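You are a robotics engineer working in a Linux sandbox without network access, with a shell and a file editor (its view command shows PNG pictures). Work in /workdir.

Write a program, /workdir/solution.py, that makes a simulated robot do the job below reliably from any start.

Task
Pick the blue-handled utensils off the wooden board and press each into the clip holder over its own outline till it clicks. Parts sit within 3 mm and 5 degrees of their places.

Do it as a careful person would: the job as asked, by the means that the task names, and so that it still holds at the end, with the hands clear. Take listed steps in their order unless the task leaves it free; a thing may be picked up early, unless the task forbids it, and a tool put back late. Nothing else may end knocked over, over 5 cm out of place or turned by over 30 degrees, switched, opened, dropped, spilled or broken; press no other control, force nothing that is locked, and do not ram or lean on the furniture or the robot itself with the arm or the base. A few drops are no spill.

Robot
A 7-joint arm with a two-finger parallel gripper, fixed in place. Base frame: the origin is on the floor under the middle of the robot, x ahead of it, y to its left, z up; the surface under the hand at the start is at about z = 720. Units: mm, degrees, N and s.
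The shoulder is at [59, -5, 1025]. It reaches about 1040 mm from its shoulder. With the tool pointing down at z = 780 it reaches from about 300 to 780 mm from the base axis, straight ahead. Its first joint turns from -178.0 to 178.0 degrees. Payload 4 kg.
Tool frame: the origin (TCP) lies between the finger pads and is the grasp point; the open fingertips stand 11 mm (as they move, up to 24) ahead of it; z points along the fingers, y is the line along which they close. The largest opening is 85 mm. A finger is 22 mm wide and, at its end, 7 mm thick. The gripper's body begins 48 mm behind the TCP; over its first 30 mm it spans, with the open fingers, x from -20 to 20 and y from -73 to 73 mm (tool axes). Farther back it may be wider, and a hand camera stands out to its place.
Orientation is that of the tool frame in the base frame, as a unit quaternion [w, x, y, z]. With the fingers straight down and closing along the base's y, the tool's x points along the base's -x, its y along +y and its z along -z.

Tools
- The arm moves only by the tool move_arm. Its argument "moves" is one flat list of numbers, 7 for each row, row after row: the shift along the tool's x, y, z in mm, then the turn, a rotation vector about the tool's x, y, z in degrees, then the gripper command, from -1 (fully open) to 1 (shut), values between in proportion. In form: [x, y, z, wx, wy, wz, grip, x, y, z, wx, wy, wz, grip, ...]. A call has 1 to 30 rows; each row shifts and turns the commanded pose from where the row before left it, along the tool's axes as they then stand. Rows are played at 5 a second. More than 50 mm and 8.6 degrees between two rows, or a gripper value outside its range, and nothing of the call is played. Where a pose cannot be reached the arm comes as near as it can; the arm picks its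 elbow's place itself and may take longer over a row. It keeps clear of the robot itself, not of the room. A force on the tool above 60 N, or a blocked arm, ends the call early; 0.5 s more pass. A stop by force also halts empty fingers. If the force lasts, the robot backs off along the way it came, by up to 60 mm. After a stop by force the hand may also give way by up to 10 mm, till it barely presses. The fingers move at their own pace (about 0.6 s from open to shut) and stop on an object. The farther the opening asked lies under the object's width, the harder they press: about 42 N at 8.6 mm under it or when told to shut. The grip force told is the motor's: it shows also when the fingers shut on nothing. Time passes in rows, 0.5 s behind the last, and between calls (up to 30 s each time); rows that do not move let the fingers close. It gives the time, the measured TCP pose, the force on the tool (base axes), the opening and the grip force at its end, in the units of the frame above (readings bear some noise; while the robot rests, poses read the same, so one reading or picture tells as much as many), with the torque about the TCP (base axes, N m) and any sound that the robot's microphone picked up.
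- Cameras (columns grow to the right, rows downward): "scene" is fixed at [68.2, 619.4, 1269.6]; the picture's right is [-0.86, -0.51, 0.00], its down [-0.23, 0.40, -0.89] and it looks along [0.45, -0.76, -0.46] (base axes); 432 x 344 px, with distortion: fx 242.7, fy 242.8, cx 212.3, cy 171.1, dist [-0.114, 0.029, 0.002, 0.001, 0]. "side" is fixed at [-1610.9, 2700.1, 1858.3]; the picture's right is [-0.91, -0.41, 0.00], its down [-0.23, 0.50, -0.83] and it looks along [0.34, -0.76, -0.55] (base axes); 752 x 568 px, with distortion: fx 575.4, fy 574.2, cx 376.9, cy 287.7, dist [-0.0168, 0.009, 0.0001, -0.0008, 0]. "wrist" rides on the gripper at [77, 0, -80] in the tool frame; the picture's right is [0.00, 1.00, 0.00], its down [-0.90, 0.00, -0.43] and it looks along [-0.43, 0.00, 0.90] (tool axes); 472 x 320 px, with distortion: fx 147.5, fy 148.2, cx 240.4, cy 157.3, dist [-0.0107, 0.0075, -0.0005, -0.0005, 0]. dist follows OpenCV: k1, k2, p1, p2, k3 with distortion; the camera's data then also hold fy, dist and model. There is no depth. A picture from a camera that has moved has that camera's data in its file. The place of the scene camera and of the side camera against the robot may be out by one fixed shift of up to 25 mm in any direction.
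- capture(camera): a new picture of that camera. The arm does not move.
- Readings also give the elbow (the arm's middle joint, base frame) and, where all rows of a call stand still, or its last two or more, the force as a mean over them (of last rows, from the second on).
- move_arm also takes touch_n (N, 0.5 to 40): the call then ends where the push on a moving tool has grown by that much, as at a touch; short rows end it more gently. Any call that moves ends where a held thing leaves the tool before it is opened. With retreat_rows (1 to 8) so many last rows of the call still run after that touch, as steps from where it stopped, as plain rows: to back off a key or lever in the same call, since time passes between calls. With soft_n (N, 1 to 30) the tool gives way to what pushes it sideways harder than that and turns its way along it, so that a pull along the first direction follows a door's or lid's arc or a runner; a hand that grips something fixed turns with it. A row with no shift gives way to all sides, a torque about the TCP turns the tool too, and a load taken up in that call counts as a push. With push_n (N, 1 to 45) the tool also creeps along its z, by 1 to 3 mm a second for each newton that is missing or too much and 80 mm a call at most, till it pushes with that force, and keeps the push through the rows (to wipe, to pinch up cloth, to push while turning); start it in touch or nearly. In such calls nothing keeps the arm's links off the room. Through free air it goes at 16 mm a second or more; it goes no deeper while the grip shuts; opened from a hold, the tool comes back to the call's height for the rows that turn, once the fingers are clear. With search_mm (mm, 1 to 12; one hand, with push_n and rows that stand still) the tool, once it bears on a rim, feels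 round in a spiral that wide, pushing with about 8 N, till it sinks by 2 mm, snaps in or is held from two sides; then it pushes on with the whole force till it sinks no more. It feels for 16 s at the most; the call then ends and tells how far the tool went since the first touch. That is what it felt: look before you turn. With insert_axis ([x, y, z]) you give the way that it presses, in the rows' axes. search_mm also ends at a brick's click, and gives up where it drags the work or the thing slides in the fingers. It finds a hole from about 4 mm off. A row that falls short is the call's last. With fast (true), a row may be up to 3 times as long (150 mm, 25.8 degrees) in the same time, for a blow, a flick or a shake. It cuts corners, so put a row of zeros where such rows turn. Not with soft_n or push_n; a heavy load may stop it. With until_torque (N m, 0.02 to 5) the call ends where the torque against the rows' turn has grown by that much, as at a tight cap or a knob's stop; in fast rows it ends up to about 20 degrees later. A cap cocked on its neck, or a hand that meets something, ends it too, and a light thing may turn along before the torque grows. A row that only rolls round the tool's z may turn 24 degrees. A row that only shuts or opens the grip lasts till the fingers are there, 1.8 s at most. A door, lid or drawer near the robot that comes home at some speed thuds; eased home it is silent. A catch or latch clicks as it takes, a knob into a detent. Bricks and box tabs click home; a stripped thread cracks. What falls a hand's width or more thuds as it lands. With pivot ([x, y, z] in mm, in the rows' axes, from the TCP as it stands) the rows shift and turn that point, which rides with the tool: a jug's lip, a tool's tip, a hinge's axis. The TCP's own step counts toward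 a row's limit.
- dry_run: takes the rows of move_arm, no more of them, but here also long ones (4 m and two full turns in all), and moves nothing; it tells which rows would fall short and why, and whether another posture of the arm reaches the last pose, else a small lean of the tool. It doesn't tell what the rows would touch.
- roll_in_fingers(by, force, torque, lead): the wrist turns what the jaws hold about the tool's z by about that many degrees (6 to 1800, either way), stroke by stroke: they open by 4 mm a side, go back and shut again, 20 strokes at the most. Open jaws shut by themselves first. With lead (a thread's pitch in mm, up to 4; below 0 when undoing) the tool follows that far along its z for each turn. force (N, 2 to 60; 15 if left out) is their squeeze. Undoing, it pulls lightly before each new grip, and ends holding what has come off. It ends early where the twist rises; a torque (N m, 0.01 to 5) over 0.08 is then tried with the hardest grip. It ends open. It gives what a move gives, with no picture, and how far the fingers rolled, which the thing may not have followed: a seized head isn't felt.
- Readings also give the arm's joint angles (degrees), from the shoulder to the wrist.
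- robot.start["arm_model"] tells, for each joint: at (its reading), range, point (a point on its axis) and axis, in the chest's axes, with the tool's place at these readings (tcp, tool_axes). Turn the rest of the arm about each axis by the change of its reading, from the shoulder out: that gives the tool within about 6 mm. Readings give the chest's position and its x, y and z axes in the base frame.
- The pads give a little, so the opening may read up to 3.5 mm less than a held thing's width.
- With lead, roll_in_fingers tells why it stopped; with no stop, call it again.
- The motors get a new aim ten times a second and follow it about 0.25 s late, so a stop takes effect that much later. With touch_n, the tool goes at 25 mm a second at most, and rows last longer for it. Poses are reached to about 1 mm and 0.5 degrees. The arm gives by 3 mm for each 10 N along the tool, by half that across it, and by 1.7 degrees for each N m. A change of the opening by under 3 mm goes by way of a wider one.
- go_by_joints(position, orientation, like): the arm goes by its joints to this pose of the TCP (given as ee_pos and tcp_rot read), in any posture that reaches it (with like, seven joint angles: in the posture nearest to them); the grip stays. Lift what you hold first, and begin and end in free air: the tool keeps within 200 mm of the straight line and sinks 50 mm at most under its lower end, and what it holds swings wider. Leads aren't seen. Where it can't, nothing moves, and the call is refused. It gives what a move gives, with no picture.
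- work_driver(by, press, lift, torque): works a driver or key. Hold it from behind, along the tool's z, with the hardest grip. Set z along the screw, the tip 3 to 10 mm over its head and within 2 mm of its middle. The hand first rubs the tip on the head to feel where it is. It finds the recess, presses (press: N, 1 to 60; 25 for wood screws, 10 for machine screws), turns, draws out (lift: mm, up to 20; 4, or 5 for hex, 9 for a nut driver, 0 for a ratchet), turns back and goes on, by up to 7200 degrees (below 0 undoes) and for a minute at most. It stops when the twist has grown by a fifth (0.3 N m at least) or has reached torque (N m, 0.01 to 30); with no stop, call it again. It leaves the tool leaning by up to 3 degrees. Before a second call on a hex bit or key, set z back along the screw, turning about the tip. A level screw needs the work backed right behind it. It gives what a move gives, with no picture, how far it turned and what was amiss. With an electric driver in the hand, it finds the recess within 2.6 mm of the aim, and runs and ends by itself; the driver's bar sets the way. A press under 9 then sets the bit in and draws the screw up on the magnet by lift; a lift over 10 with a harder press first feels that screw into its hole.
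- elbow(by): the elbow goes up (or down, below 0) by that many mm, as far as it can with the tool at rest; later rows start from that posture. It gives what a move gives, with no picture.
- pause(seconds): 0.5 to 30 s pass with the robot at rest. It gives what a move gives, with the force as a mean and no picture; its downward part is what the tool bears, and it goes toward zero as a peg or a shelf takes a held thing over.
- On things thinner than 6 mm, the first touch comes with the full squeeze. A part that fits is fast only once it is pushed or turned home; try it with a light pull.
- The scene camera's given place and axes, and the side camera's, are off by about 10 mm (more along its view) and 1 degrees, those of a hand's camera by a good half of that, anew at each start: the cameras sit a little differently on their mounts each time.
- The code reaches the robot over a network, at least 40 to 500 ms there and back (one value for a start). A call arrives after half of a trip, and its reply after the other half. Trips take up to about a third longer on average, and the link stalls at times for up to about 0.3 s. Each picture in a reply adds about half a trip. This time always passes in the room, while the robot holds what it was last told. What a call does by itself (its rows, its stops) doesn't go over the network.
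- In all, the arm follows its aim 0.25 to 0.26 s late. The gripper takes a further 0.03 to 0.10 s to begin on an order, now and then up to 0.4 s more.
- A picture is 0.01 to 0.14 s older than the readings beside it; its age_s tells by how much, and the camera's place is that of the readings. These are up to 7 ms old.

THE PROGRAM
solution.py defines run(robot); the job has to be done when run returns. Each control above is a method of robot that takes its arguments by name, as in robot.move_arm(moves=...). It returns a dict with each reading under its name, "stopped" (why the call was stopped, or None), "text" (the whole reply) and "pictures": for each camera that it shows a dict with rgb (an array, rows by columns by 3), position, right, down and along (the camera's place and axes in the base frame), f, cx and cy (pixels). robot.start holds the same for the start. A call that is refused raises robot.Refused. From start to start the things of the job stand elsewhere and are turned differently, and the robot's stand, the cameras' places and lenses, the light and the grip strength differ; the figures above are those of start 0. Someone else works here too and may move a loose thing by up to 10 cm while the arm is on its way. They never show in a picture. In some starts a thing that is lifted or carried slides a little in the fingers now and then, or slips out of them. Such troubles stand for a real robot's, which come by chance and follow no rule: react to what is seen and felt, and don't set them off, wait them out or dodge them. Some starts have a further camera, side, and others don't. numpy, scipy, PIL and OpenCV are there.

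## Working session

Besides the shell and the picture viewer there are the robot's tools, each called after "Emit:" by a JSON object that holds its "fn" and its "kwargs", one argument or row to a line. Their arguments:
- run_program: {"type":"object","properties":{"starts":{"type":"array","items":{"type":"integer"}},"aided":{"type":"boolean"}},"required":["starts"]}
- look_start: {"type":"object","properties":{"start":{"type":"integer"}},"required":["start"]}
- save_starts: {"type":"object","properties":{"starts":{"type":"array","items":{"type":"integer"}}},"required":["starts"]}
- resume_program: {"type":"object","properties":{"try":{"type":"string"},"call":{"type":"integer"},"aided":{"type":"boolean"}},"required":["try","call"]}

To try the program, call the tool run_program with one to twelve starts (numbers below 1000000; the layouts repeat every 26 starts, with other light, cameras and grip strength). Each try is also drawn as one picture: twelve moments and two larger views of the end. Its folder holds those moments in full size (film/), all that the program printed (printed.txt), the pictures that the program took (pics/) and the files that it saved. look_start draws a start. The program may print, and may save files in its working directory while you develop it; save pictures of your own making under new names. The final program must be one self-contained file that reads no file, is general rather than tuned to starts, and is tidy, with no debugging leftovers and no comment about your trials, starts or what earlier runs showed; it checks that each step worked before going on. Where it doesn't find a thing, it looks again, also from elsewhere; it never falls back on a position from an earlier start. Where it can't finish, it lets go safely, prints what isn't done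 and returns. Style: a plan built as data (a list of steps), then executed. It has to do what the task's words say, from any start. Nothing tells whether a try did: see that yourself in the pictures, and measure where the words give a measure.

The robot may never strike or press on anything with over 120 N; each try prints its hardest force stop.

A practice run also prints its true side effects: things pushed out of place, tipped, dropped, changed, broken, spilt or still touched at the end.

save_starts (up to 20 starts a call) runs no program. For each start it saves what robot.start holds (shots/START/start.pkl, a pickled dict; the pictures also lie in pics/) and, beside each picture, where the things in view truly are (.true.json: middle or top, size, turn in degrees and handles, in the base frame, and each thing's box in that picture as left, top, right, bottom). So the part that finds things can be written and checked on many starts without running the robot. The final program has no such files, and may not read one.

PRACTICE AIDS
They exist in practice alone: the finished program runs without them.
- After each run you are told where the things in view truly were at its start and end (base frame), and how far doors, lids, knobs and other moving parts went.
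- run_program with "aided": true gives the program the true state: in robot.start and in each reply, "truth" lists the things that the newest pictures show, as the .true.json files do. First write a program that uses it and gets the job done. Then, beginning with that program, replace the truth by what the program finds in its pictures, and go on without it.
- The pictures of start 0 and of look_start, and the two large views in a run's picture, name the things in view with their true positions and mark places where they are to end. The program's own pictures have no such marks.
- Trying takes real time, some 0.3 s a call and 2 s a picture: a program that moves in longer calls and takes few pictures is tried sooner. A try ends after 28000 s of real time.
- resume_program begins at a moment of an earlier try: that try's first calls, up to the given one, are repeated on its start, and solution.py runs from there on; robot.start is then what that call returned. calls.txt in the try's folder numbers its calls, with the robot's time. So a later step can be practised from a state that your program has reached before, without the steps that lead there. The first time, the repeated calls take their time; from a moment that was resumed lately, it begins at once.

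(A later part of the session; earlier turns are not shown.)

View /workdir/tmp/w0.png

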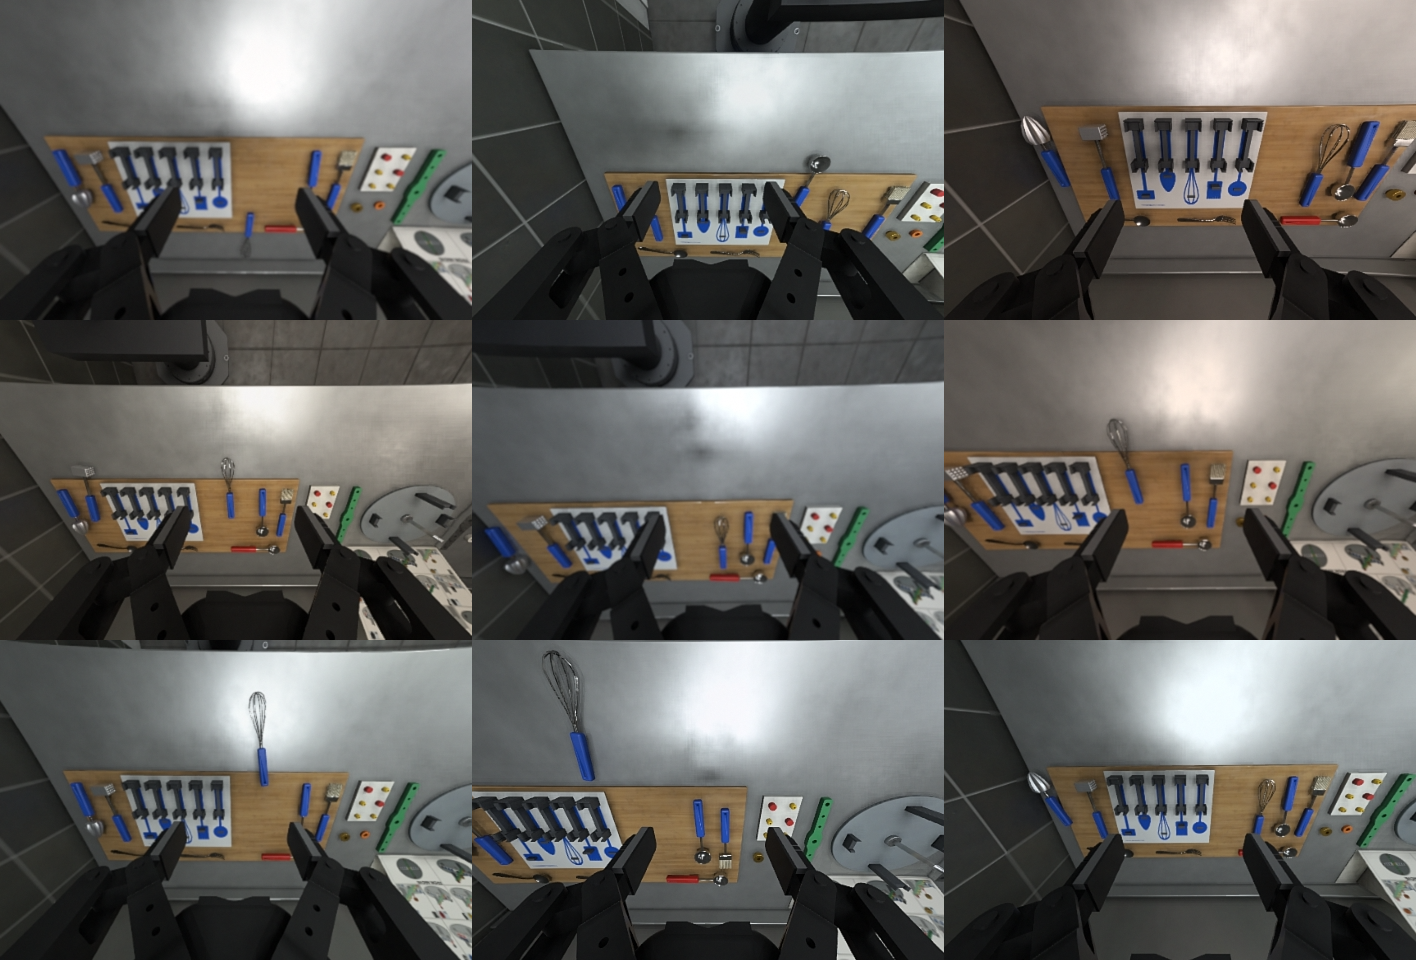

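View /workdir/tmp/s0.png

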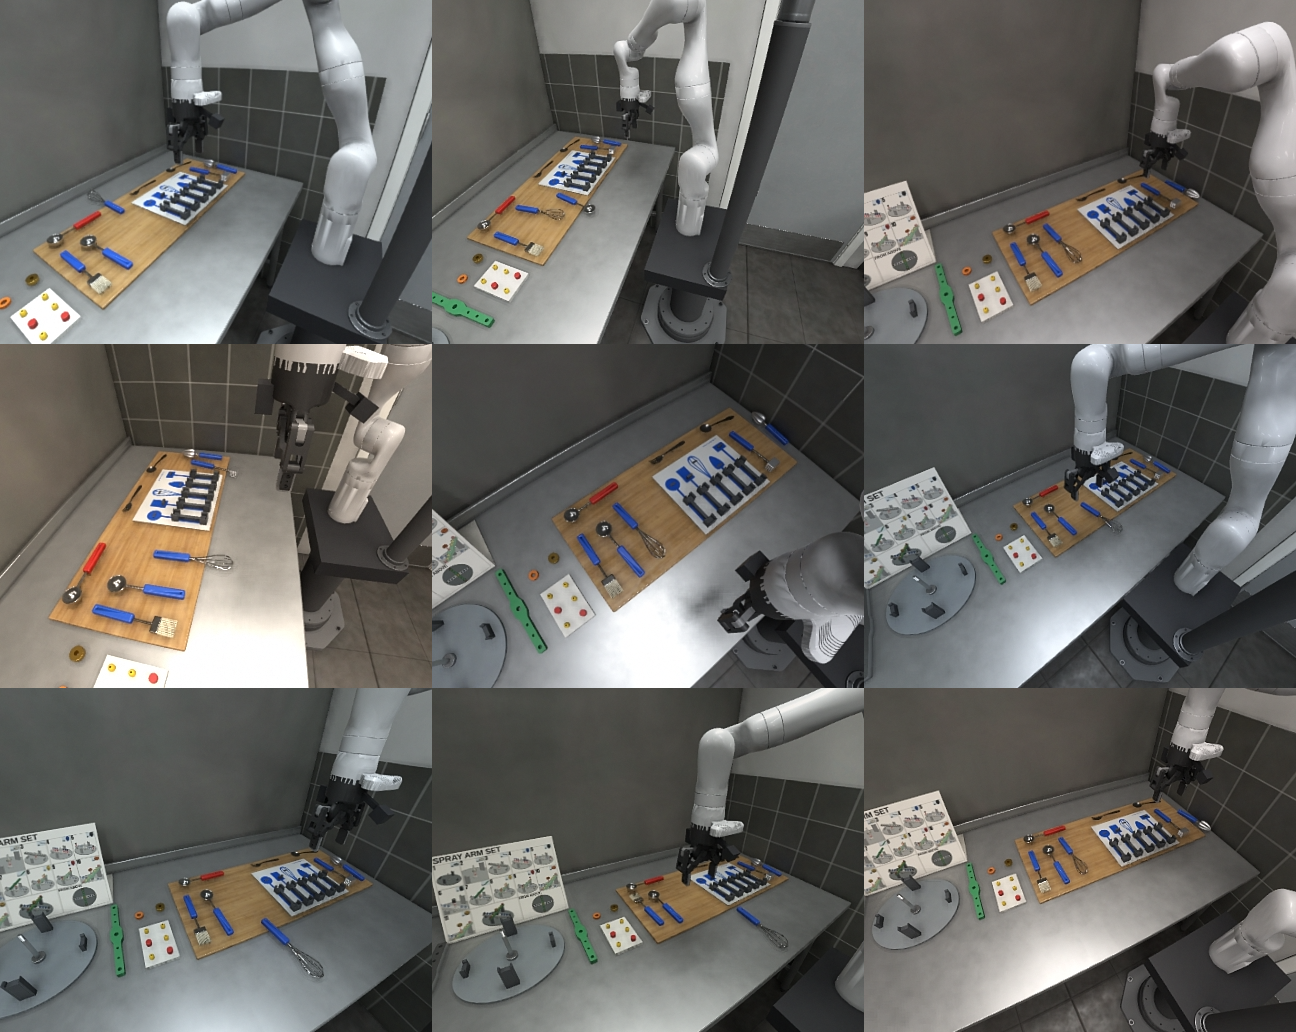

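Emit:
{"fn": "look_start", "kwargs": {
  "start": 16
}}

```text
t: 0.0
ee_pos: [488.8, 73.0, 1009.7]
tcp_rot: [0.001, 0.0, 1.0, 0.0]
contact_force: [0.4, 0.4, 0.9]
moment: [0.0, 0.02, 0.02]
gripper_width: 85.2
grasp_force: 0.1
joint angles: [-25.1, 27.9, -53.2, 88.8, 22.8, 74.7, 149.0]
elbow: [231.2, -87.5, 1397.7]
chest position: [-0.2, 0.0, 1024.8]
chest axes: [[1.0, 0.0, 0.0], [0.0, 1.0, 0.0], [0.0, 0.0, 1.0]]
pictures: runs/003_start16/pics/000_scene.png, runs/003_start16/pics/000_wrist.png, runs/003_start16/pics/000_side.png
```

```bash
cd /workdir; python3 -c "
import cv2,numpy as np
a=cv2.imread('runs/003_start16/pics/000_wrist.png');b=cv2.imread('shots/2/pics/000_wrist.png')
a=cv2.resize(a[80:260],None,fx=3,fy=3,interpolation=cv2.INTER_CUBIC);b=cv2.resize(b[80:260],None,fx=3,fy=3,interpolation=cv2.INTER_CUBIC)
cv2.imwrite('tmp/a.png',np.vstack([a,b]))
"; ls runs runs/*
```

```text
runs:
003_start16

runs/003_start16:
pics
```

View /workdir/tmp/a.png

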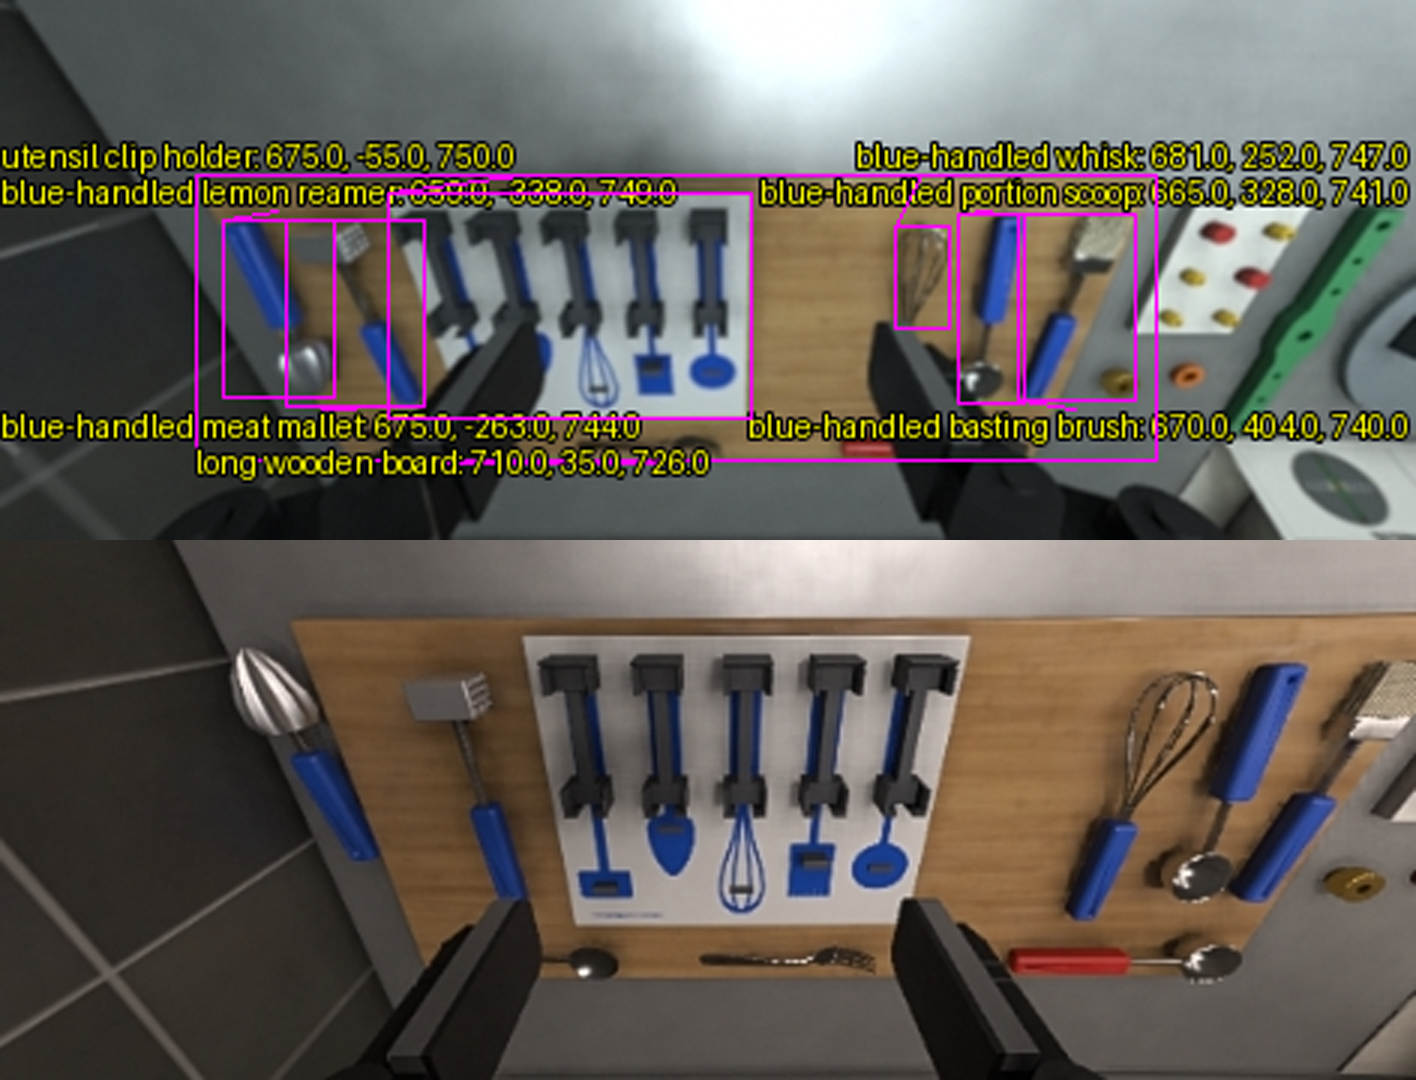

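View /workdir/tmp/w1.png

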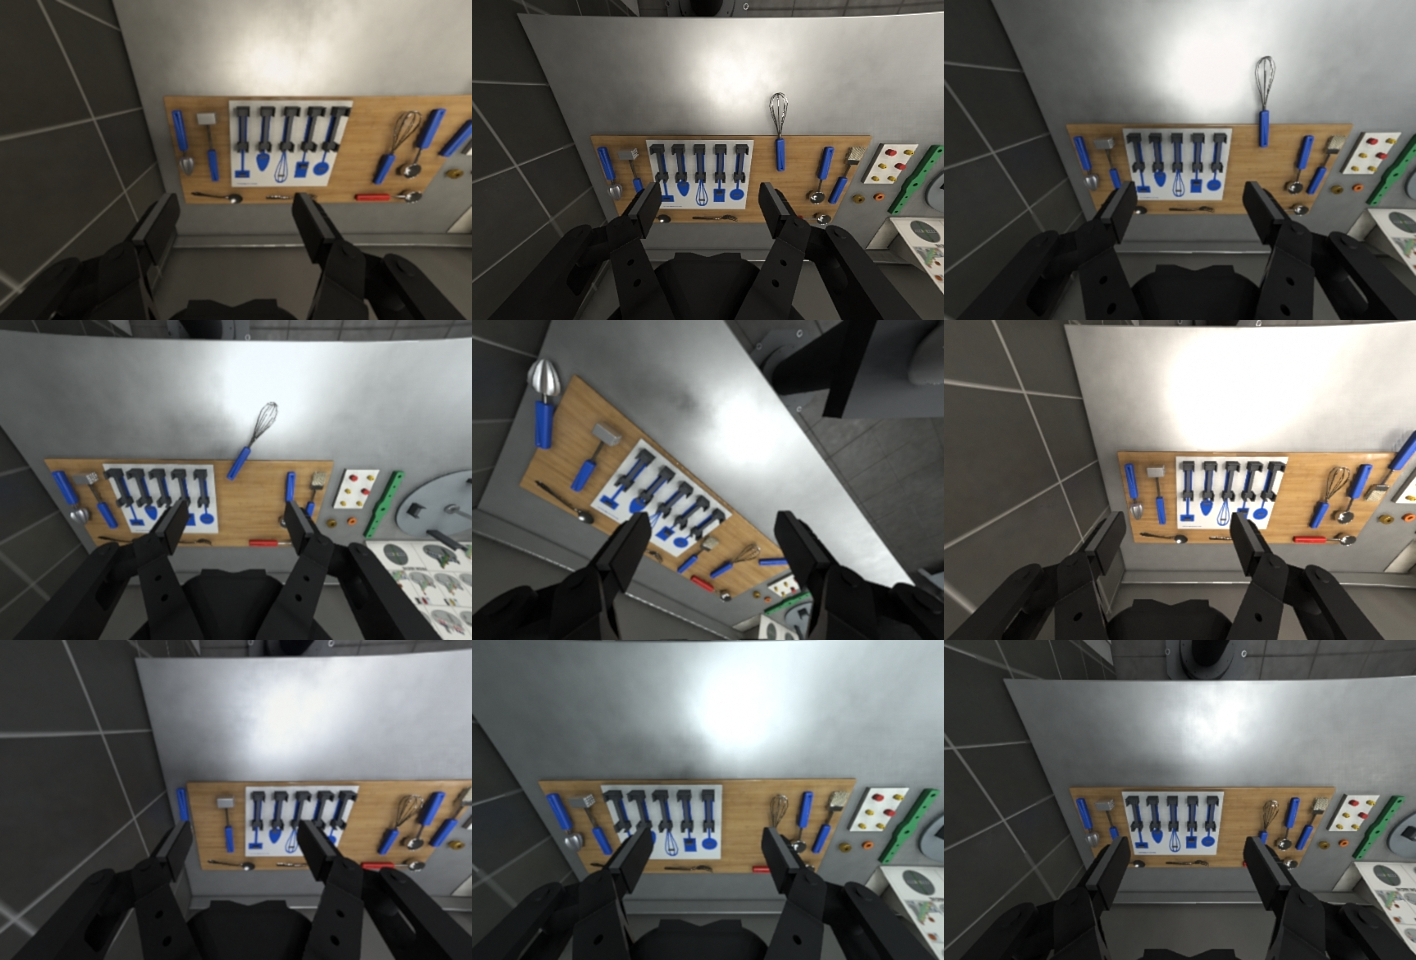

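```bash
cd /workdir; mkdir -p dev; cat > dev/base.py <<'EOF'
import pickle, time
import numpy as np, cv2
from scipy.spatial.transform import Rotation as Rot

def quat_R(q): return Rot.from_quat([q[1],q[2],q[3],q[0]]).as_matrix()
DOWN=np.diag([-1.,1,-1])
def Rz(a): return Rot.from_euler('z',a,degrees=True).as_matrix()
def Ry(a): return Rot.from_euler('y',a,degrees=True).as_matrix()
def Rx(a): return Rot.from_euler('x',a,degrees=True).as_matrix()
class Arm:
    def __init__(s,robot):
        s.r=robot; s.last=robot.start; s.grip=-1; s.log=[]
    @property
    def p(s): return np.array(s.last['ee_pos'],float)
    @property
    def R(s): return quat_R(s.last['tcp_rot'])
    def rows(s,p0,R0,p,R,step=45,turn=8):
        rv=Rot.from_matrix(R0.T@R).as_rotvec(degrees=True)
        n=int(max(1,np.ceil(np.linalg.norm(p-p0)/step),np.ceil(np.linalg.norm(rv)/turn)))
        out=[];Rc=R0
        for i in range(n):
            out.append(list(Rc.T@(p-p0)/n)+list(rv/n)+[s.grip]); Rc=Rc@Rot.from_rotvec(rv/n,degrees=True).as_matrix()
        return out
    def play(s,rows,**k):
        for i in range(0,len(rows),30):
            t=time.time()
            s.last=s.r.move_arm(moves=[float(v) for r in rows[i:i+30] for v in r],**k)
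            print('  call %.1fs'%(time.time()-t),list(s.last.get('pictures',{})),s.last['text'].replace('\n',' | ')[:420])
            if s.last['stopped']: break
        return s.last
    def go(s,p,R,step=45,**k):
        p=np.array(p,float)
        r=s.play(s.rows(s.p,s.R,p,R,step),**k)
        print('   err',np.round(s.p-p,1),np.round(Rot.from_matrix(s.R@R.T).as_rotvec(degrees=True),2))
        return r
    def snap(s,name,cam='wrist'):
        t=time.time()
        r=s.r.capture(camera=cam)
        s.log.append((name,cam,r))
        print('  snap',name,'%.1fs'%(time.time()-t))
        cv2.imwrite(f'x_{name}.png',r['pictures'][cam]['rgb'][...,::-1])
        return r
    def save(s): pickle.dump([(n,c,dict(r)) for n,c,r in s.log],open('log.pkl','wb'))
EOF
cat > dev/e1.py <<'EOF'
def run(robot):
    a=Arm(robot)
    T={t['name']:t for t in robot.start['truth']}
    print(robot.start['truth'])
    h=np.array(T['utensil clip holder']['centre'])
    try:
        a.go([h[0],h[1],900],DOWN); a.snap('h900')
        print(a.last.keys())
        a.go([h[0]-30,h[1],830],DOWN); a.snap('h830')
        a.go([h[0]-60,h[1],800],DOWN); a.snap('h800')
        a.go([h[0]+20,h[1],800],DOWN); a.snap('h800b')
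        a.go([h[0]+100,h[1],800],DOWN); a.snap('h800c')
        a.go([h[0]-60,h[1],810],Rz(90)@DOWN); a.snap('side1')
        a.go([h[0]-60,h[1]-110,810],Rz(90)@DOWN); a.snap('side2')
        a.go([h[0]-60,h[1]+110,810],Rz(90)@DOWN); a.snap('side3')
        a.go([h[0]-60,h[1],830],Rz(179)@DOWN); a.snap('back1')
        a.go([h[0]-60,h[1],850],Rz(90)@DOWN)
        a.go([h[0]+30,h[1]-230,830],DOWN); a.snap('left')
        a.go([h[0]+30,h[1]+380,830],DOWN); a.snap('right')
        a.go([h[0]+30,h[1]+380,800],Rz(90)@DOWN); a.snap('right2')
    finally: a.save()
EOF
cat dev/base.py dev/e1.py > solution.py
```

```text
(no output)
```

Emit:
{"fn": "run_program", "kwargs": {
  "starts": [2],
  "aided": true
}}

```text
start 2: the program ran to its end; ended at 36 s after 25 calls; force stops 0; side effects: none; picture: runs/004_start2/film.png
truly, at the start (base frame, mm): blue-handled portion scoop middle [615.0, 278.0, 741.0], turned -87.0 degrees; blue-handled basting brush middle [620.0, 354.0, 740.0], turned 88.0 degrees; blue-handled whisk middle [631.0, 202.0, 747.0], turned 93.0 degrees; blue-handled lemon reamer middle [594.0, -442.0, 737.0], turned 93.0 degrees; blue-handled meat mallet middle [625.0, -313.0, 744.0], turned 92.0 degrees; utensil clip holder middle [625.0, -105.0, 750.0], turned -90.0 degrees; long wooden board middle [660.0, -15.0, 726.0], turned -90.0 degrees; dessert fork middle [802.0, -60.0, 742.0], turned 93.0 degrees; soup spoon middle [795.0, -310.0, 738.0], turned 84.0 degrees
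truly, at the end (base frame, mm): blue-handled portion scoop middle [615.0, 278.0, 741.0], turned -87.0 degrees; blue-handled basting brush middle [620.0, 354.0, 740.0], turned 88.0 degrees; blue-handled whisk middle [631.0, 202.0, 747.0], turned 93.0 degrees; blue-handled lemon reamer middle [594.0, -442.0, 737.0], turned 93.0 degrees; blue-handled meat mallet middle [625.0, -313.0, 744.0], turned 92.0 degrees; red-handled portion scoop middle [795.0, 260.0, 741.0], turned 4.0 degrees; rinse nozzle middle [625.0, 459.0, 735.0], turned 0.0 degrees; brass thumb nut middle [715.0, 450.0, 729.0], turned 0.0 degrees; rinse nozzle middle [579.0, 459.0, 735.0], turned 0.0 degrees; small end plug middle [533.0, 459.0, 735.0], turned 0.0 degrees; rinse nozzle block middle [579.0, 485.0, 726.0], turned -90.0 degrees; rinse nozzle middle [625.0, 511.0, 735.0], turned 0.0 degrees; small end plug middle [579.0, 511.0, 735.0], turned 0.0 degrees; thrust ring middle [710.0, 525.0, 724.0], turned 0.0 degrees; rinse nozzle middle [533.0, 511.0, 735.0], turned 0.0 degrees; long wooden board middle [660.0, -15.0, 726.0], turned -90.0 degrees
-0.08 -0.08  0.  ]
  snap side3 0.6s
  call 1.0s [] t: 19.3 | ee_pos: [566.0, -104.8, 831.3] | tcp_rot: [0.0, 1.0, -0.01, 0.0] | contact_force: [0.2, 0.8, -0.2] | moment: [0.01, -0.02, 0.0] | gripper_width: 84.9 | grasp_force: 0.0 | joint angles: [-17.0, 41.4, -8.6, 88.8, 7.5, 50.3, 4.7] | elbow: [323.1, -86.7, 1339.0] | joints allow a turn about the tool's z of: [230.0, -210.0] | chest position: [0.0, 0.0, 1024.6] | chest axes: [[1.0, 0.0, 0.0], [0.0, 1.0, 0.0], [0.0
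   err [1.  0.2 1.3] [ 0.    0.   -0.15]
  snap back1 0.7s
  call 1.1s [] t: 23.5 | ee_pos: [564.3, -103.6, 851.3] | tcp_rot: [-0.001, 0.708, -0.706, 0.001] | contact_force: [1.0, -0.5, -0.4] | moment: [0.05, 0.02, 0.01] | gripper_width: 84.9 | grasp_force: 0.0 | joint angles: [-2.1, 39.3, 15.8, 89.1, -12.5, 53.1, -67.8] | elbow: [329.3, -14.5, 1351.0] | joints allow a turn about the tool's z of: [140.0, -300.0] | chest position: [0.0, 0.0, 1024.6] | chest axes: [[1.0, 0.0, 0.0], [0.0, 1.0
   err [-0.7  1.4  1.3] [-0.   -0.16  0.16]
  call 1.3s [] t: 26.5 | ee_pos: [655.1, -335.6, 830.0] | tcp_rot: [-0.004, -0.002, 1.0, 0.0] | contact_force: [-0.1, -0.2, -0.1] | moment: [0.01, 0.0, -0.01] | gripper_width: 84.9 | grasp_force: 0.0 | joint angles: [-19.7, 65.8, 34.4, 39.6, -31.2, 80.9, -138.7] | elbow: [421.1, -134.3, 1191.5] | joints allow a turn about the tool's z of: [40.0, -340.0] | chest position: [0.0, 0.0, 1024.6] | chest axes: [[1.0, 0.0, 0.0], [0.0, 1.0,
   err [ 0.1 -0.6  0. ] [0.   0.46 0.23]
  snap left 0.7s
  call 1.9s [] t: 31.8 | ee_pos: [657.4, 274.6, 829.2] | tcp_rot: [0.003, 0.001, 1.0, -0.003] | contact_force: [-0.2, -0.2, -0.1] | moment: [-0.01, 0.0, -0.04] | gripper_width: 84.9 | grasp_force: 0.0 | joint angles: [48.2, 78.1, 90.0, 52.3, -80.3, 96.9, -175.4] | elbow: [344.1, 300.1, 1105.2] | joints allow a turn about the tool's z of: [0.0, -350.0] | chest position: [0.0, 0.0, 1024.6] | chest axes: [[1.0, 0.0, 0.0], [0.0, 1.0, 0
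   err [ 2.4 -0.4 -0.8] [-0.34 -0.34 -0.11]
  snap right 0.9s
  call 1.2s [] t: 35.9 | ee_pos: [655.4, 276.2, 799.9] | tcp_rot: [-0.001, 0.707, -0.707, -0.003] | contact_force: [-0.5, 0.0, 0.2] | moment: [-0.01, 0.01, -0.02] | gripper_width: 84.9 | grasp_force: 0.0 | joint angles: [48.4, 79.2, 86.2, 53.7, -79.3, 93.6, -84.8] | elbow: [343.6, 301.4, 1096.9] | joints allow a turn about the tool's z of: [90.0, -260.0] | chest position: [0.0, 0.0, 1024.6] | chest axes: [[1.0, 0.0, 0.0], [0.0, 1.0
   err [ 0.4  1.2 -0.1] [0.32 0.16 0.  ]
  snap right2 0.5s
```

```bash
cd /workdir; ls runs/004_start2 runs/004_start2/*/; cut -c1-330 runs/004_start2/printed.txt | head -30; cat runs/004_start2/calls.txt | head; cat > dev/mont.py <<'EOF'
import sys,cv2,numpy as np
out,sc,nc=sys.argv[1],float(sys.argv[2]),int(sys.argv[3])
ims=[]
for f in sys.argv[4:]:
    im=cv2.resize(cv2.imread(f),None,fx=sc,fy=sc,interpolation=cv2.INTER_CUBIC if sc>1 else cv2.INTER_AREA)
    cv2.putText(im,f.split('/')[-1],(3,14),0,0.5,(0,255,255),1); ims.append(im)
H=max(i.shape[0] for i in ims);W=max(i.shape[1] for i in ims)
ims=[cv2.copyMakeBorder(i,0,H-i.shape[0],0,W-i.shape[1],0) for i in ims]
while len(ims)%nc: ims.append(ims[0]*0)
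cv2.imwrite(out,np.vstack([np.hstack(ims[i:i+nc]) for i in range(0,len(ims),nc)]))
EOF
d=runs/004_start2; f=$(dirname $(find $d -name x_h830.png)); python3 dev/mont.py tmp/a.png 1.7 2 $f/x_h830.png $f/x_h800.png $f/x_h800b.png $f/x_h800c.png;  python3 dev/mont.py tmp/b.png 1.7 2 $f/x_side1.png $f/x_back1.png $f/x_left.png $f/x_right.png
```

```text
runs/004_start2:
calls.txt
film
film.png
log.pkl
pics
printed.txt
solution.py
x_back1.png
x_h800.png
x_h800b.png
x_h800c.png
x_h830.png
x_h900.png
x_left.png
x_right.png
x_right2.png
x_side1.png
x_side2.png
x_side3.png

runs/004_start2/film/:
00_0s.png
01_7s.png
02_7s.png
03_12s.png
04_12s.png
05_19s.png
06_19s.png
07_27s.png
08_27s.png
09_32s.png
10_32s.png
11_36s.png

runs/004_start2/pics/:
000_scene.json
000_scene.png
000_side.json
000_side.png
000_wrist.json
000_wrist.png
002_wrist.json
002_wrist.png
004_wrist.json
004_wrist.png
006_wrist.json
006_wrist.png
009_wrist.json
009_wrist.png
011_wrist.json
011_wrist.png
013_wrist.json
013_wrist.png
016_wrist.json
016_wrist.png
018_wrist.json
018_wrist.png
021_wrist.json
021_wrist.png
025_wrist.json
025_wrist.png
028_wrist.json
028_wrist.png
030_wrist.json
030_wrist.png
[{'name': 'blue-handled portion scoop', 'centre': [615.0, 278.0, 741.0], 'size': [48.0, 199.0, 28.0], 'yaw': -87.0, 'tilt': 4, 'foot_top_z': [720.0, 762.0]}, {'name': 'blue-handled basting brush', 'centre': [620.0, 354.0, 740.0], 'size': [38.0, 209.0, 17.0], 'yaw': 88.0, 'tilt': 0, 'foot_top_z': [732.0, 749.0]}, {'name': 'blue-h
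  call 0.6s [] t: 1.3 | ee_pos: [626.4, -103.9, 898.3] | tcp_rot: [-0.002, 0.0, 1.0, -0.001] | contact_force: [0.5, 0.5, -0.1] | moment: [0.04, 0.01, 0.01] | gripper_width: 84.9 | grasp_force: 0.1 | joint angles: [8.4, 46.7, 38.3, 71.0, -28.2, 71.7, -150.4] | elbow: [366.9, 36.7, 1311.4] | joints allow a turn about the tool's z 
   err [ 1.4  1.1 -1.7] [-0.11  0.23  0.  ]
  snap h900 0.6s
dict_keys(['stopped', 'text', 't', 'ee_pos', 'tcp_rot', 'contact_force', 'moment', 'gripper_width', 'grasp_force', 'joint angles', 'elbow', "joints allow a turn about the tool's z of", 'chest position', 'chest axes', 'truth', 'pictures'])
  call 0.4s [] t: 2.6 | ee_pos: [594.5, -105.0, 831.3] | tcp_rot: [0.001, 0.0, 1.0, 0.001] | contact_force: [0.5, 0.5, 0.1] | moment: [-0.02, -0.02, -0.02] | gripper_width: 84.9 | grasp_force: 0.0 | joint angles: [8.9, 47.6, 36.4, 83.7, -30.9, 58.8, -145.3] | elbow: [370.0, 45.0, 1306.5] | joints allow a turn about the tool's z 
   err [-0.5  0.   1.3] [ 0.11 -0.11  0.  ]
  snap h830 0.5s
  call 0.9s [] t: 4.6 | ee_pos: [564.5, -104.8, 799.4] | tcp_rot: [0.002, 0.0, 1.0, 0.001] | contact_force: [-0.6, -0.5, -0.1] | moment: [0.0, -0.02, 0.02] | gripper_width: 84.9 | grasp_force: 0.0 | joint angles: [8.9, 47.3, 35.0, 91.8, -32.8, 51.4, -141.5] | elbow: [364.8, 40.1, 1307.2] | joints allow a turn about the tool's z 
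   err [-0.5  0.2 -0.6] [ 0.11 -0.23  0.  ]
  snap h800 0.6s
  call 0.9s [] t: 6.7 | ee_pos: [645.3, -106.5, 800.5] | tcp_rot: [0.001, 0.0, 1.0, -0.001] | contact_force: [0.8, -0.5, 0.0] | moment: [0.01, 0.0, 0.01] | gripper_width: 84.9 | grasp_force: 0.1 | joint angles: [6.9, 55.5, 35.5, 72.3, -32.8, 62.0, -148.1] | elbow: [407.0, 34.2, 1260.4] | joints allow a turn about the tool's z of
   err [ 0.3 -1.5  0.5] [-0.11 -0.11  0.  ]
  snap h800b 0.7s
  call 0.6s [] t: 8.2 | ee_pos: [726.0, -104.6, 799.5] | tcp_rot: [0.0, 0.0, 1.0, -0.001] | contact_force: [0.1, -0.8, 0.4] | moment: [0.02, -0.01, -0.01] | gripper_width: 84.9 | grasp_force: 0.1 | joint angles: [2.5, 65.9, 35.5, 46.5, -33.2, 75.1, -156.7] | elbow: [445.2, 9.6, 1192.7] | joints allow a turn about the tool's z of
   err [ 1.   0.4 -0.5] [-0.11  0.    0.  ]
  snap h800c 0.4s
  call 0.9s [] t: 11.7 | ee_pos: [563.5, -105.1, 812.2] | tcp_rot: [0.001, -0.707, 0.708, 0.001] | contact_force: [0.8, 0.0, 0.3] | moment: [0.02, -0.02, 0.01] | gripper_width: 84.9 | grasp_force: 0.1 | joint angles: [-2.9, 42.8, 15.0, 90.8, -13.8, 48.2, -66.8] | elbow: [347.4, -21.6, 1333.7] | joints allow a turn about the tool
   err [-1.5 -0.1  2.2] [ 0.16 -0.   -0.08]
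  snap side1 0.5s
  call 0.6s [] t: 13.2 | ee_pos: [564.4, -215.2, 808.8] | tcp_rot: [0.001, 0.708, -0.706, -0.003] | contact_force: [0.3, 0.3, -1.6] | moment: [-0.01, 0.0, -0.03] | gripper_width: 84.9 | grasp_force: 0.0 | joint angles: [-15.0, 46.8, 14.8, 82.6, -13.6, 52.7, -56.2] | elbow: [354.8, -85.2, 1312.4] | joints allow a turn about the t
   err [-0.6 -0.2 -1.2] [0.16 0.32 0.16]
  snap side2 0.4s
  call 1.2s [] t: 15.9 | ee_pos: [564.8, 3.7, 808.2] | tcp_rot: [0.0, 0.707, -0.707, 0.001] | contact_force: [0.1, -0.8, -0.1] | moment: [0.0, 0.01, -0.04] | gripper_width: 84.9 | grasp_force: 0.1 | joint angles: [9.7, 42.2, 15.2, 93.2, -14.0, 46.4, -78.7] | elbow: [342.6, 42.6, 1334.2] | joints allow a turn about the tool's z o
   err [-0.2 -1.3 -1.8] [-0.08 -0.08  0.  ]
  snap side3 0.6s
  call 1.0s [] t: 19.3 | ee_pos: [566.0, -104.8, 831.3] | tcp_rot: [0.0, 1.0, -0.01, 0.0] | contact_force: [0.2, 0.8, -0.2] | moment: [0.01, -0.02, 0.0] | gripper_width: 84.9 | grasp_force: 0.0 | joint angles: [-17.0, 41.4, -8.6, 88.8, 7.5, 50.3, 4.7] | elbow: [323.1, -86.7, 1339.0] | joints allow a turn about the tool's z of: [
   err [1.  0.2 1.3] [ 0.    0.   -0.15]
  snap back1 0.7s
  call 1.1s [] t: 23.5 | ee_pos: [564.3, -103.6, 851.3] | tcp_rot: [-0.001, 0.708, -0.706, 0.001] | contact_force: [1.0, -0.5, -0.4] | moment: [0.05, 0.02, 0.01] | gripper_width: 84.9 | grasp_force: 0.0 | joint angles: [-2.1, 39.3, 15.8, 89.1, -12.5, 53.1, -67.8] | elbow: [329.3, -14.5, 1351.0] | joints allow a turn about the to
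1 1.3 s move_arm
2 1.4 s capture
3 2.6 s move_arm
4 2.8 s capture
5 4.6 s move_arm
6 4.7 s capture
7 6.7 s move_arm
8 6.8 s capture
9 8.2 s move_arm
10 8.5 s capture
```

View /workdir/tmp/a.png

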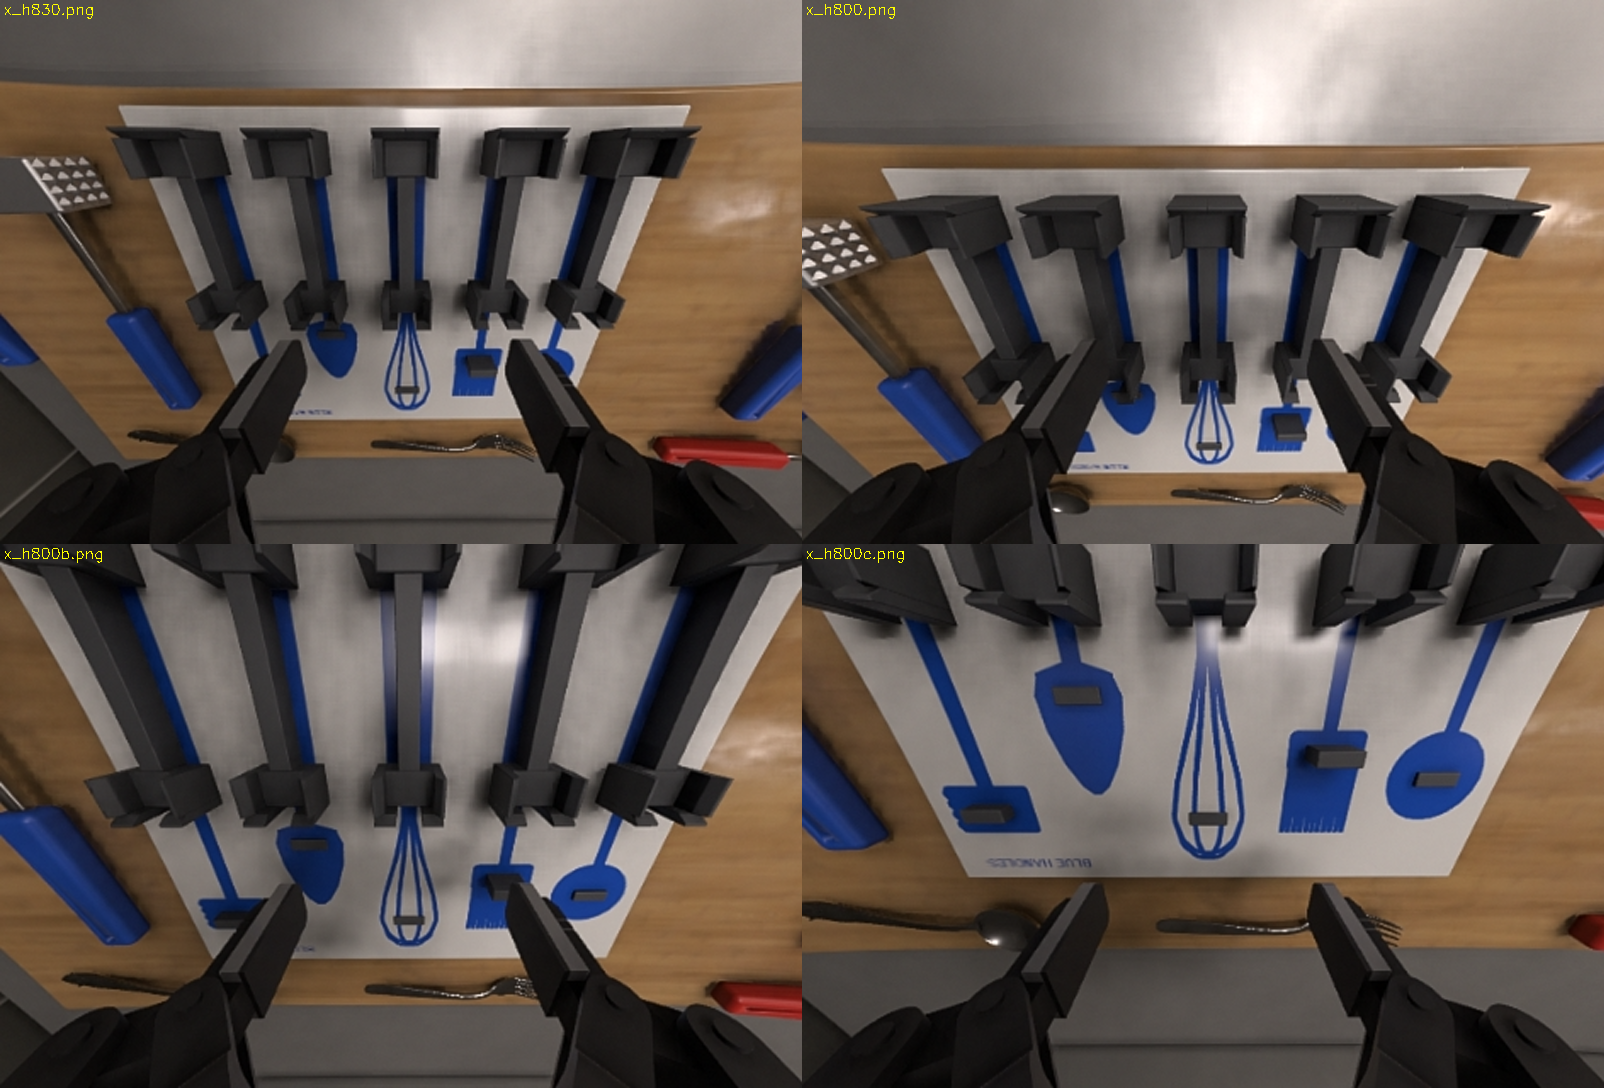

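View /workdir/tmp/b.png

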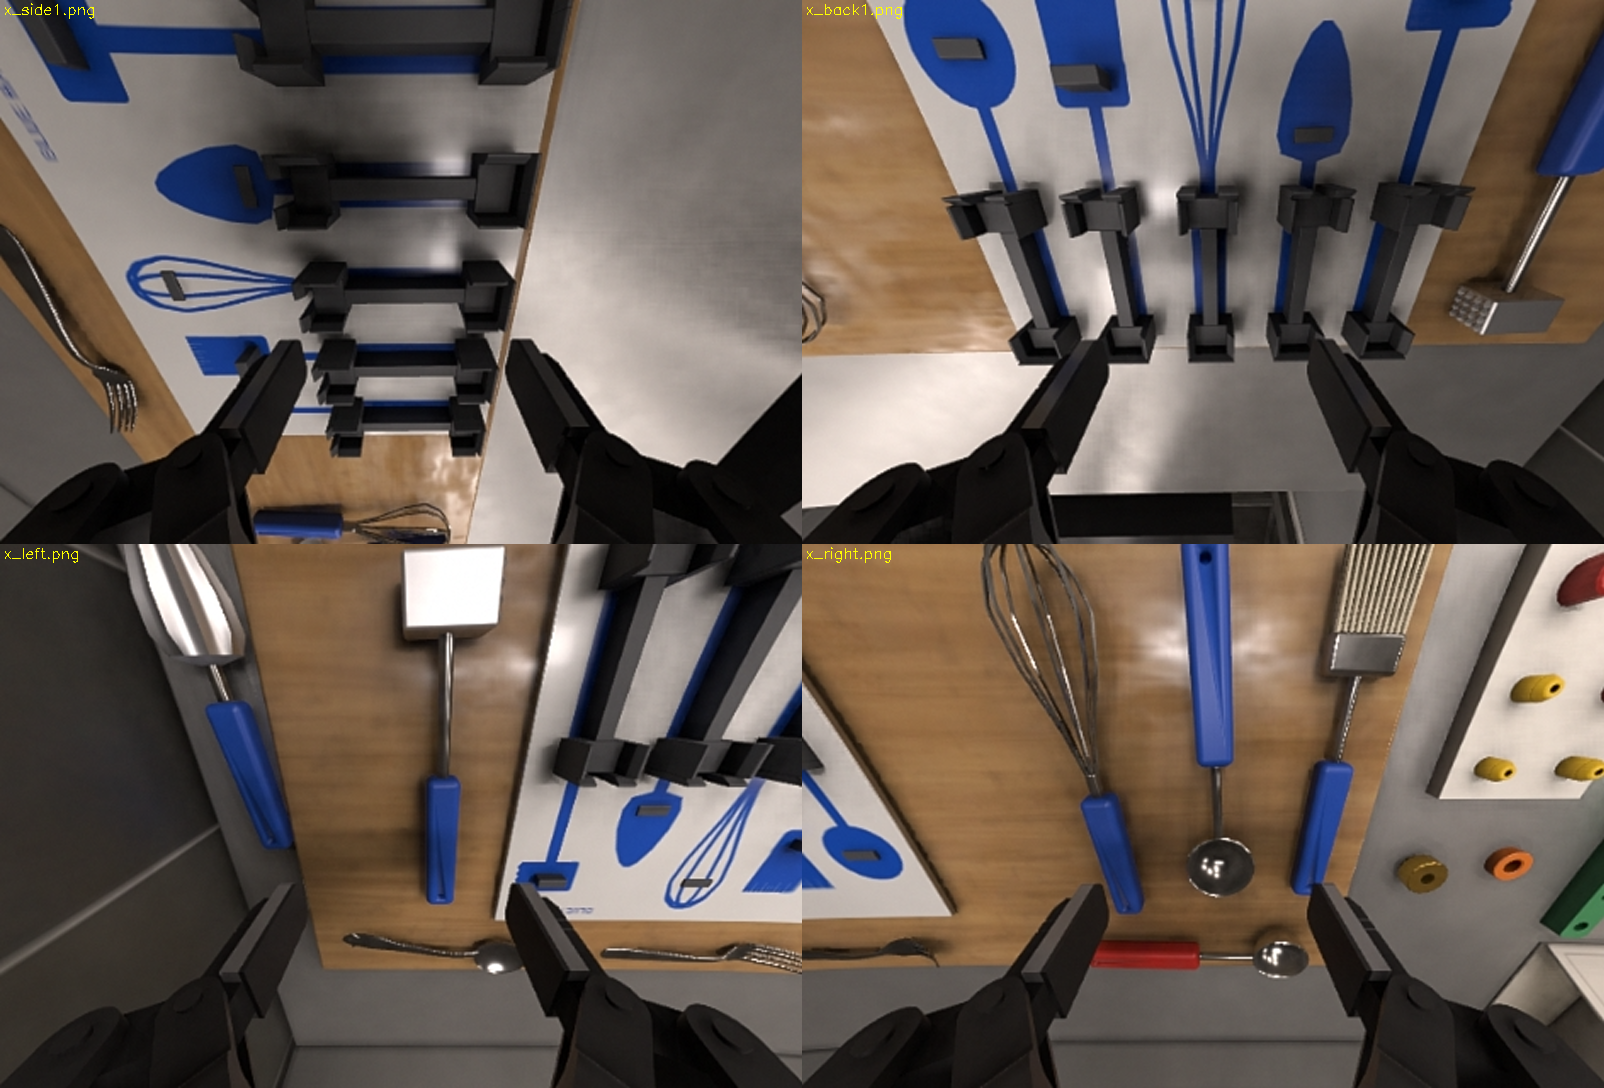

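```bash
cd /workdir; cat > dev/geo.py <<'EOF'
import pickle,numpy as np,cv2
from scipy.spatial.transform import Rotation as Rot
from scipy.optimize import least_squares
from scipy.ndimage import map_coordinates,gaussian_filter
def quat_R(q): return Rot.from_quat([q[1],q[2],q[3],q[0]]).as_matrix()
class V:
    def __init__(s,r,cam='wrist'):
        p=r['pictures'][cam]; s.r=r; s.rgb=np.asarray(p['rgb']); s.c=np.array(p['position'],float)
        A=np.array([p['right'],p['down'],p['along']],float).T
        s.A=Rot.from_matrix(A).as_matrix(); s.K=np.array([p['f'],p['fy'],p['cx'],p['cy']]); s.d=np.array(p['dist'],float)
    def pose(s,k): return s.c+s.A@k[:3], s.A@Rot.from_rotvec(k[3:6],degrees=True).as_matrix()
    def proj(s,P,k):
        c,A=s.pose(k); q=(P-c)@A; z=np.maximum(q[...,2],1); x=q[...,0]/z;y=q[...,1]/z; r2=x*x+y*y
        k1,k2,p1,p2,_=s.d
        e=np.r_[k[6:],np.zeros(6)]
        g=1+(k1+e[3]*.01)*r2+k2*r2*r2
        u=x*g+2*p1*x*y+p2*(r2+2*x*x); v=y*g+p1*(r2+2*y*y)+2*p2*x*y
        return np.stack([u*s.K[0]*(1+e[0]*.01)+s.K[2]+e[1],v*s.K[1]*(1+e[0]*.01)+s.K[3]+e[2]],-1)
    def ortho(s,k,x0,x1,y0,y1,z,res):
        X,Y=np.meshgrid(np.arange(x0,x1,res),np.arange(y0,y1,res),indexing='ij')
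        uv=s.proj(np.stack([X,Y,np.full_like(X,z)],-1),k).astype(np.float32)
        return cv2.remap(s.rgb,uv[...,0],uv[...,1],cv2.INTER_CUBIC)
def load(run):
    return {n:V(r,c) for n,c,r in pickle.load(open(f'{run}/log.pkl','rb'))}
EOF
cat > dev/c1.py <<'EOF'
import sys; sys.path.insert(0,'dev')
from geo import *
vs=load('runs/004_start2')
for n,v in vs.items():
    R=quat_R(v.r['tcp_rot']); print(n,np.round(R.T@(v.c-v.r['ee_pos']),2),np.round(R.T@v.A[:,2],4),np.round(R.T@v.A[:,0],4))
C=np.array([625,-105.])
t=np.linspace(-.95,.95,40)
pts=[];nr=[]
for ax,sg in ((0,1),(0,-1),(1,1),(1,-1)):
    for a in t:
        p=[sg*130,a*155] if ax==0 else [a*130,sg*155]; n=[sg,0] if ax==0 else [0,sg]
        pts.append(p+[0]);nr.append(n+[0])
pts=np.array(pts,float);nr=np.array(nr,float)
def W(x): return pts@Rot.from_euler('z',x[3],degrees=True).as_matrix().T+x[:3]
x=np.r_[C,735,0,np.zeros(6)]
for it,rng in enumerate([12,8,4,3,3]):
    obs=[]
    for n,v in vs.items():
        P=W(x);uv=v.proj(P,x[4:]);tn=v.proj(P+np.cross(nr,[0,0,1]),x[4:])-uv;tn/=np.linalg.norm(tn,axis=1)[:,None]
        nn=np.stack([tn[:,1],-tn[:,0]],1); nn*=np.sign(((v.proj(P+nr,x[4:])-uv)*nn).sum(1))[:,None]
        f=v.rgb.astype(float); ch=gaussian_filter(f[...,2],.6); wood=(f[...,0]-f[...,2])/(f.sum(2)+30)
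        s=np.arange(-rng,rng+.01,.25); q=uv[:,None]+s[None,:,None]*nn[:,None]
        pr=map_coordinates(ch,[q[...,1],q[...,0]],order=3,mode='nearest'); g=-np.gradient(pr,axis=1)*4
        i=g.argmax(1); e=uv+s[i][:,None]*nn
        o=e+3*nn;ii=e-3*nn
        ok=(g.max(1)>10)&(uv[:,0]>8)&(uv[:,0]<464)&(uv[:,1]>8)&(uv[:,1]<312)&(map_coordinates(wood,[o[:,1],o[:,0]],order=1)>.08)&(map_coordinates(ch,[ii[:,1],ii[:,0]],order=1)>90)
        ok&=((P-v.c)@v.A[:,2]>30)
        obs.append((v,np.where(ok)[0],e[ok],nn[ok]))
    def res(x):
        P=W(x); return np.concatenate([((v.proj(P[i],x[4:])-e)*nn).sum(1) for v,i,e,nn in obs])
    r=least_squares(res,x,loss='soft_l1',f_scale=.3); x=r.x
    print(np.round(x,2),len(r.fun),np.median(abs(r.fun)))
    if it==2: x=np.r_[x,0,0,0,0]
for (v,i,e,nn),n in zip(obs,vs): 
    if len(i): print(n,len(i),np.round(np.median(abs(((v.proj(W(x)[i],x[4:])-e)*nn).sum(1))),2))
np.save('tmp/k2.npy',x)
EOF
python3 dev/c1.py
```

```text
Traceback (most recent call last):
  File "/workdir/dev/c1.py", line 5, in <module>
    R=quat_R(v.r['tcp_rot']); print(n,np.round(R.T@(v.c-v.r['ee_pos']),2),np.round(R.T@v.A[:,2],4),np.round(R.T@v.A[:,0],4))
             ~~~^^^^^^^^^^^
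KeyError: 'tcp_rot'
```

```bash
cd /workdir; python3 -c "
import pickle
l=pickle.load(open('runs/004_start2/log.pkl','rb'))
n,c,r=l[0]
print({k:v for k,v in r.items() if k not in('pictures','truth')}); print({k:v for k,v in r['pictures']['wrist'].items() if k!='rgb'})
"; sed -i '/^for n,v in vs.items():$/,+1d' dev/c1.py; head -8 dev/c1.py; python3 dev/c1.py
```

```text
{'stopped': None, 'text': 'taken', 'taken': ''}
{'position': array([ 549. , -103.6,  977.6]), 'right': array([4.e-04, 1.e+00, 4.e-04]), 'down': array([ 9.042e-01, -5.000e-04,  4.270e-01]), 'along': array([ 4.270e-01,  2.000e-04, -9.042e-01]), 'f': 147.5, 'cx': 240.4, 'cy': 157.3, 'fy': 148.2, 'dist': array([-0.0107,  0.0075, -0.0005, -0.0005,  0.    ]), 'model': 'radial', 'age_s': 0.022}
import sys; sys.path.insert(0,'dev')
from geo import *
vs=load('runs/004_start2')
C=np.array([625,-105.])
t=np.linspace(-.95,.95,40)
pts=[];nr=[]
for ax,sg in ((0,1),(0,-1),(1,1),(1,-1)):
    for a in t:
[ 6.2482e+02 -1.0425e+02  7.5622e+02  8.0000e-02  9.1000e-01  2.3300e+00
 -6.0800e+00  4.7000e-01  1.5000e-01  9.0000e-02] 638 0.19868945291712545
[ 6.2487e+02 -1.0431e+02  7.7315e+02  4.0000e-02  1.0200e+00  9.6600e+00
 -2.1080e+01  5.0000e-01  1.5000e-01  1.3000e-01] 865 0.14904998210184284
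[ 6.2484e+02 -1.0431e+02  7.7582e+02  4.0000e-02  1.0600e+00  1.0760e+01
 -2.3510e+01  4.9000e-01  1.5000e-01  1.2000e-01] 863 0.22264183989368394
[ 6.2477e+02 -1.0435e+02  7.4639e+02 -1.0000e-02  9.4000e-01 -2.3300e+00
  2.9300e+00  5.8000e-01  9.0000e-02  1.8000e-01  2.0000e-02 -3.1000e-01
 -6.5000e-01  1.0000e-01] 862 0.13138701604964187
[ 6.2475e+02 -1.0434e+02  7.5231e+02  1.0000e-02  8.9000e-01  1.8000e-01
 -2.4300e+00  5.9000e-01  1.0000e-01  1.6000e-01  1.0000e-02 -3.4000e-01
 -7.2000e-01  1.1000e-01] 865 0.03286625401796102
h900 135 0.03
h830 116 0.23
h800 112 0.22
h800b 83 0.01
h800c 79 0.23
side1 57 0.01
side2 78 0.02
side3 53 0.23
back1 49 0.02
left 63 0.26
right 40 0.22
```

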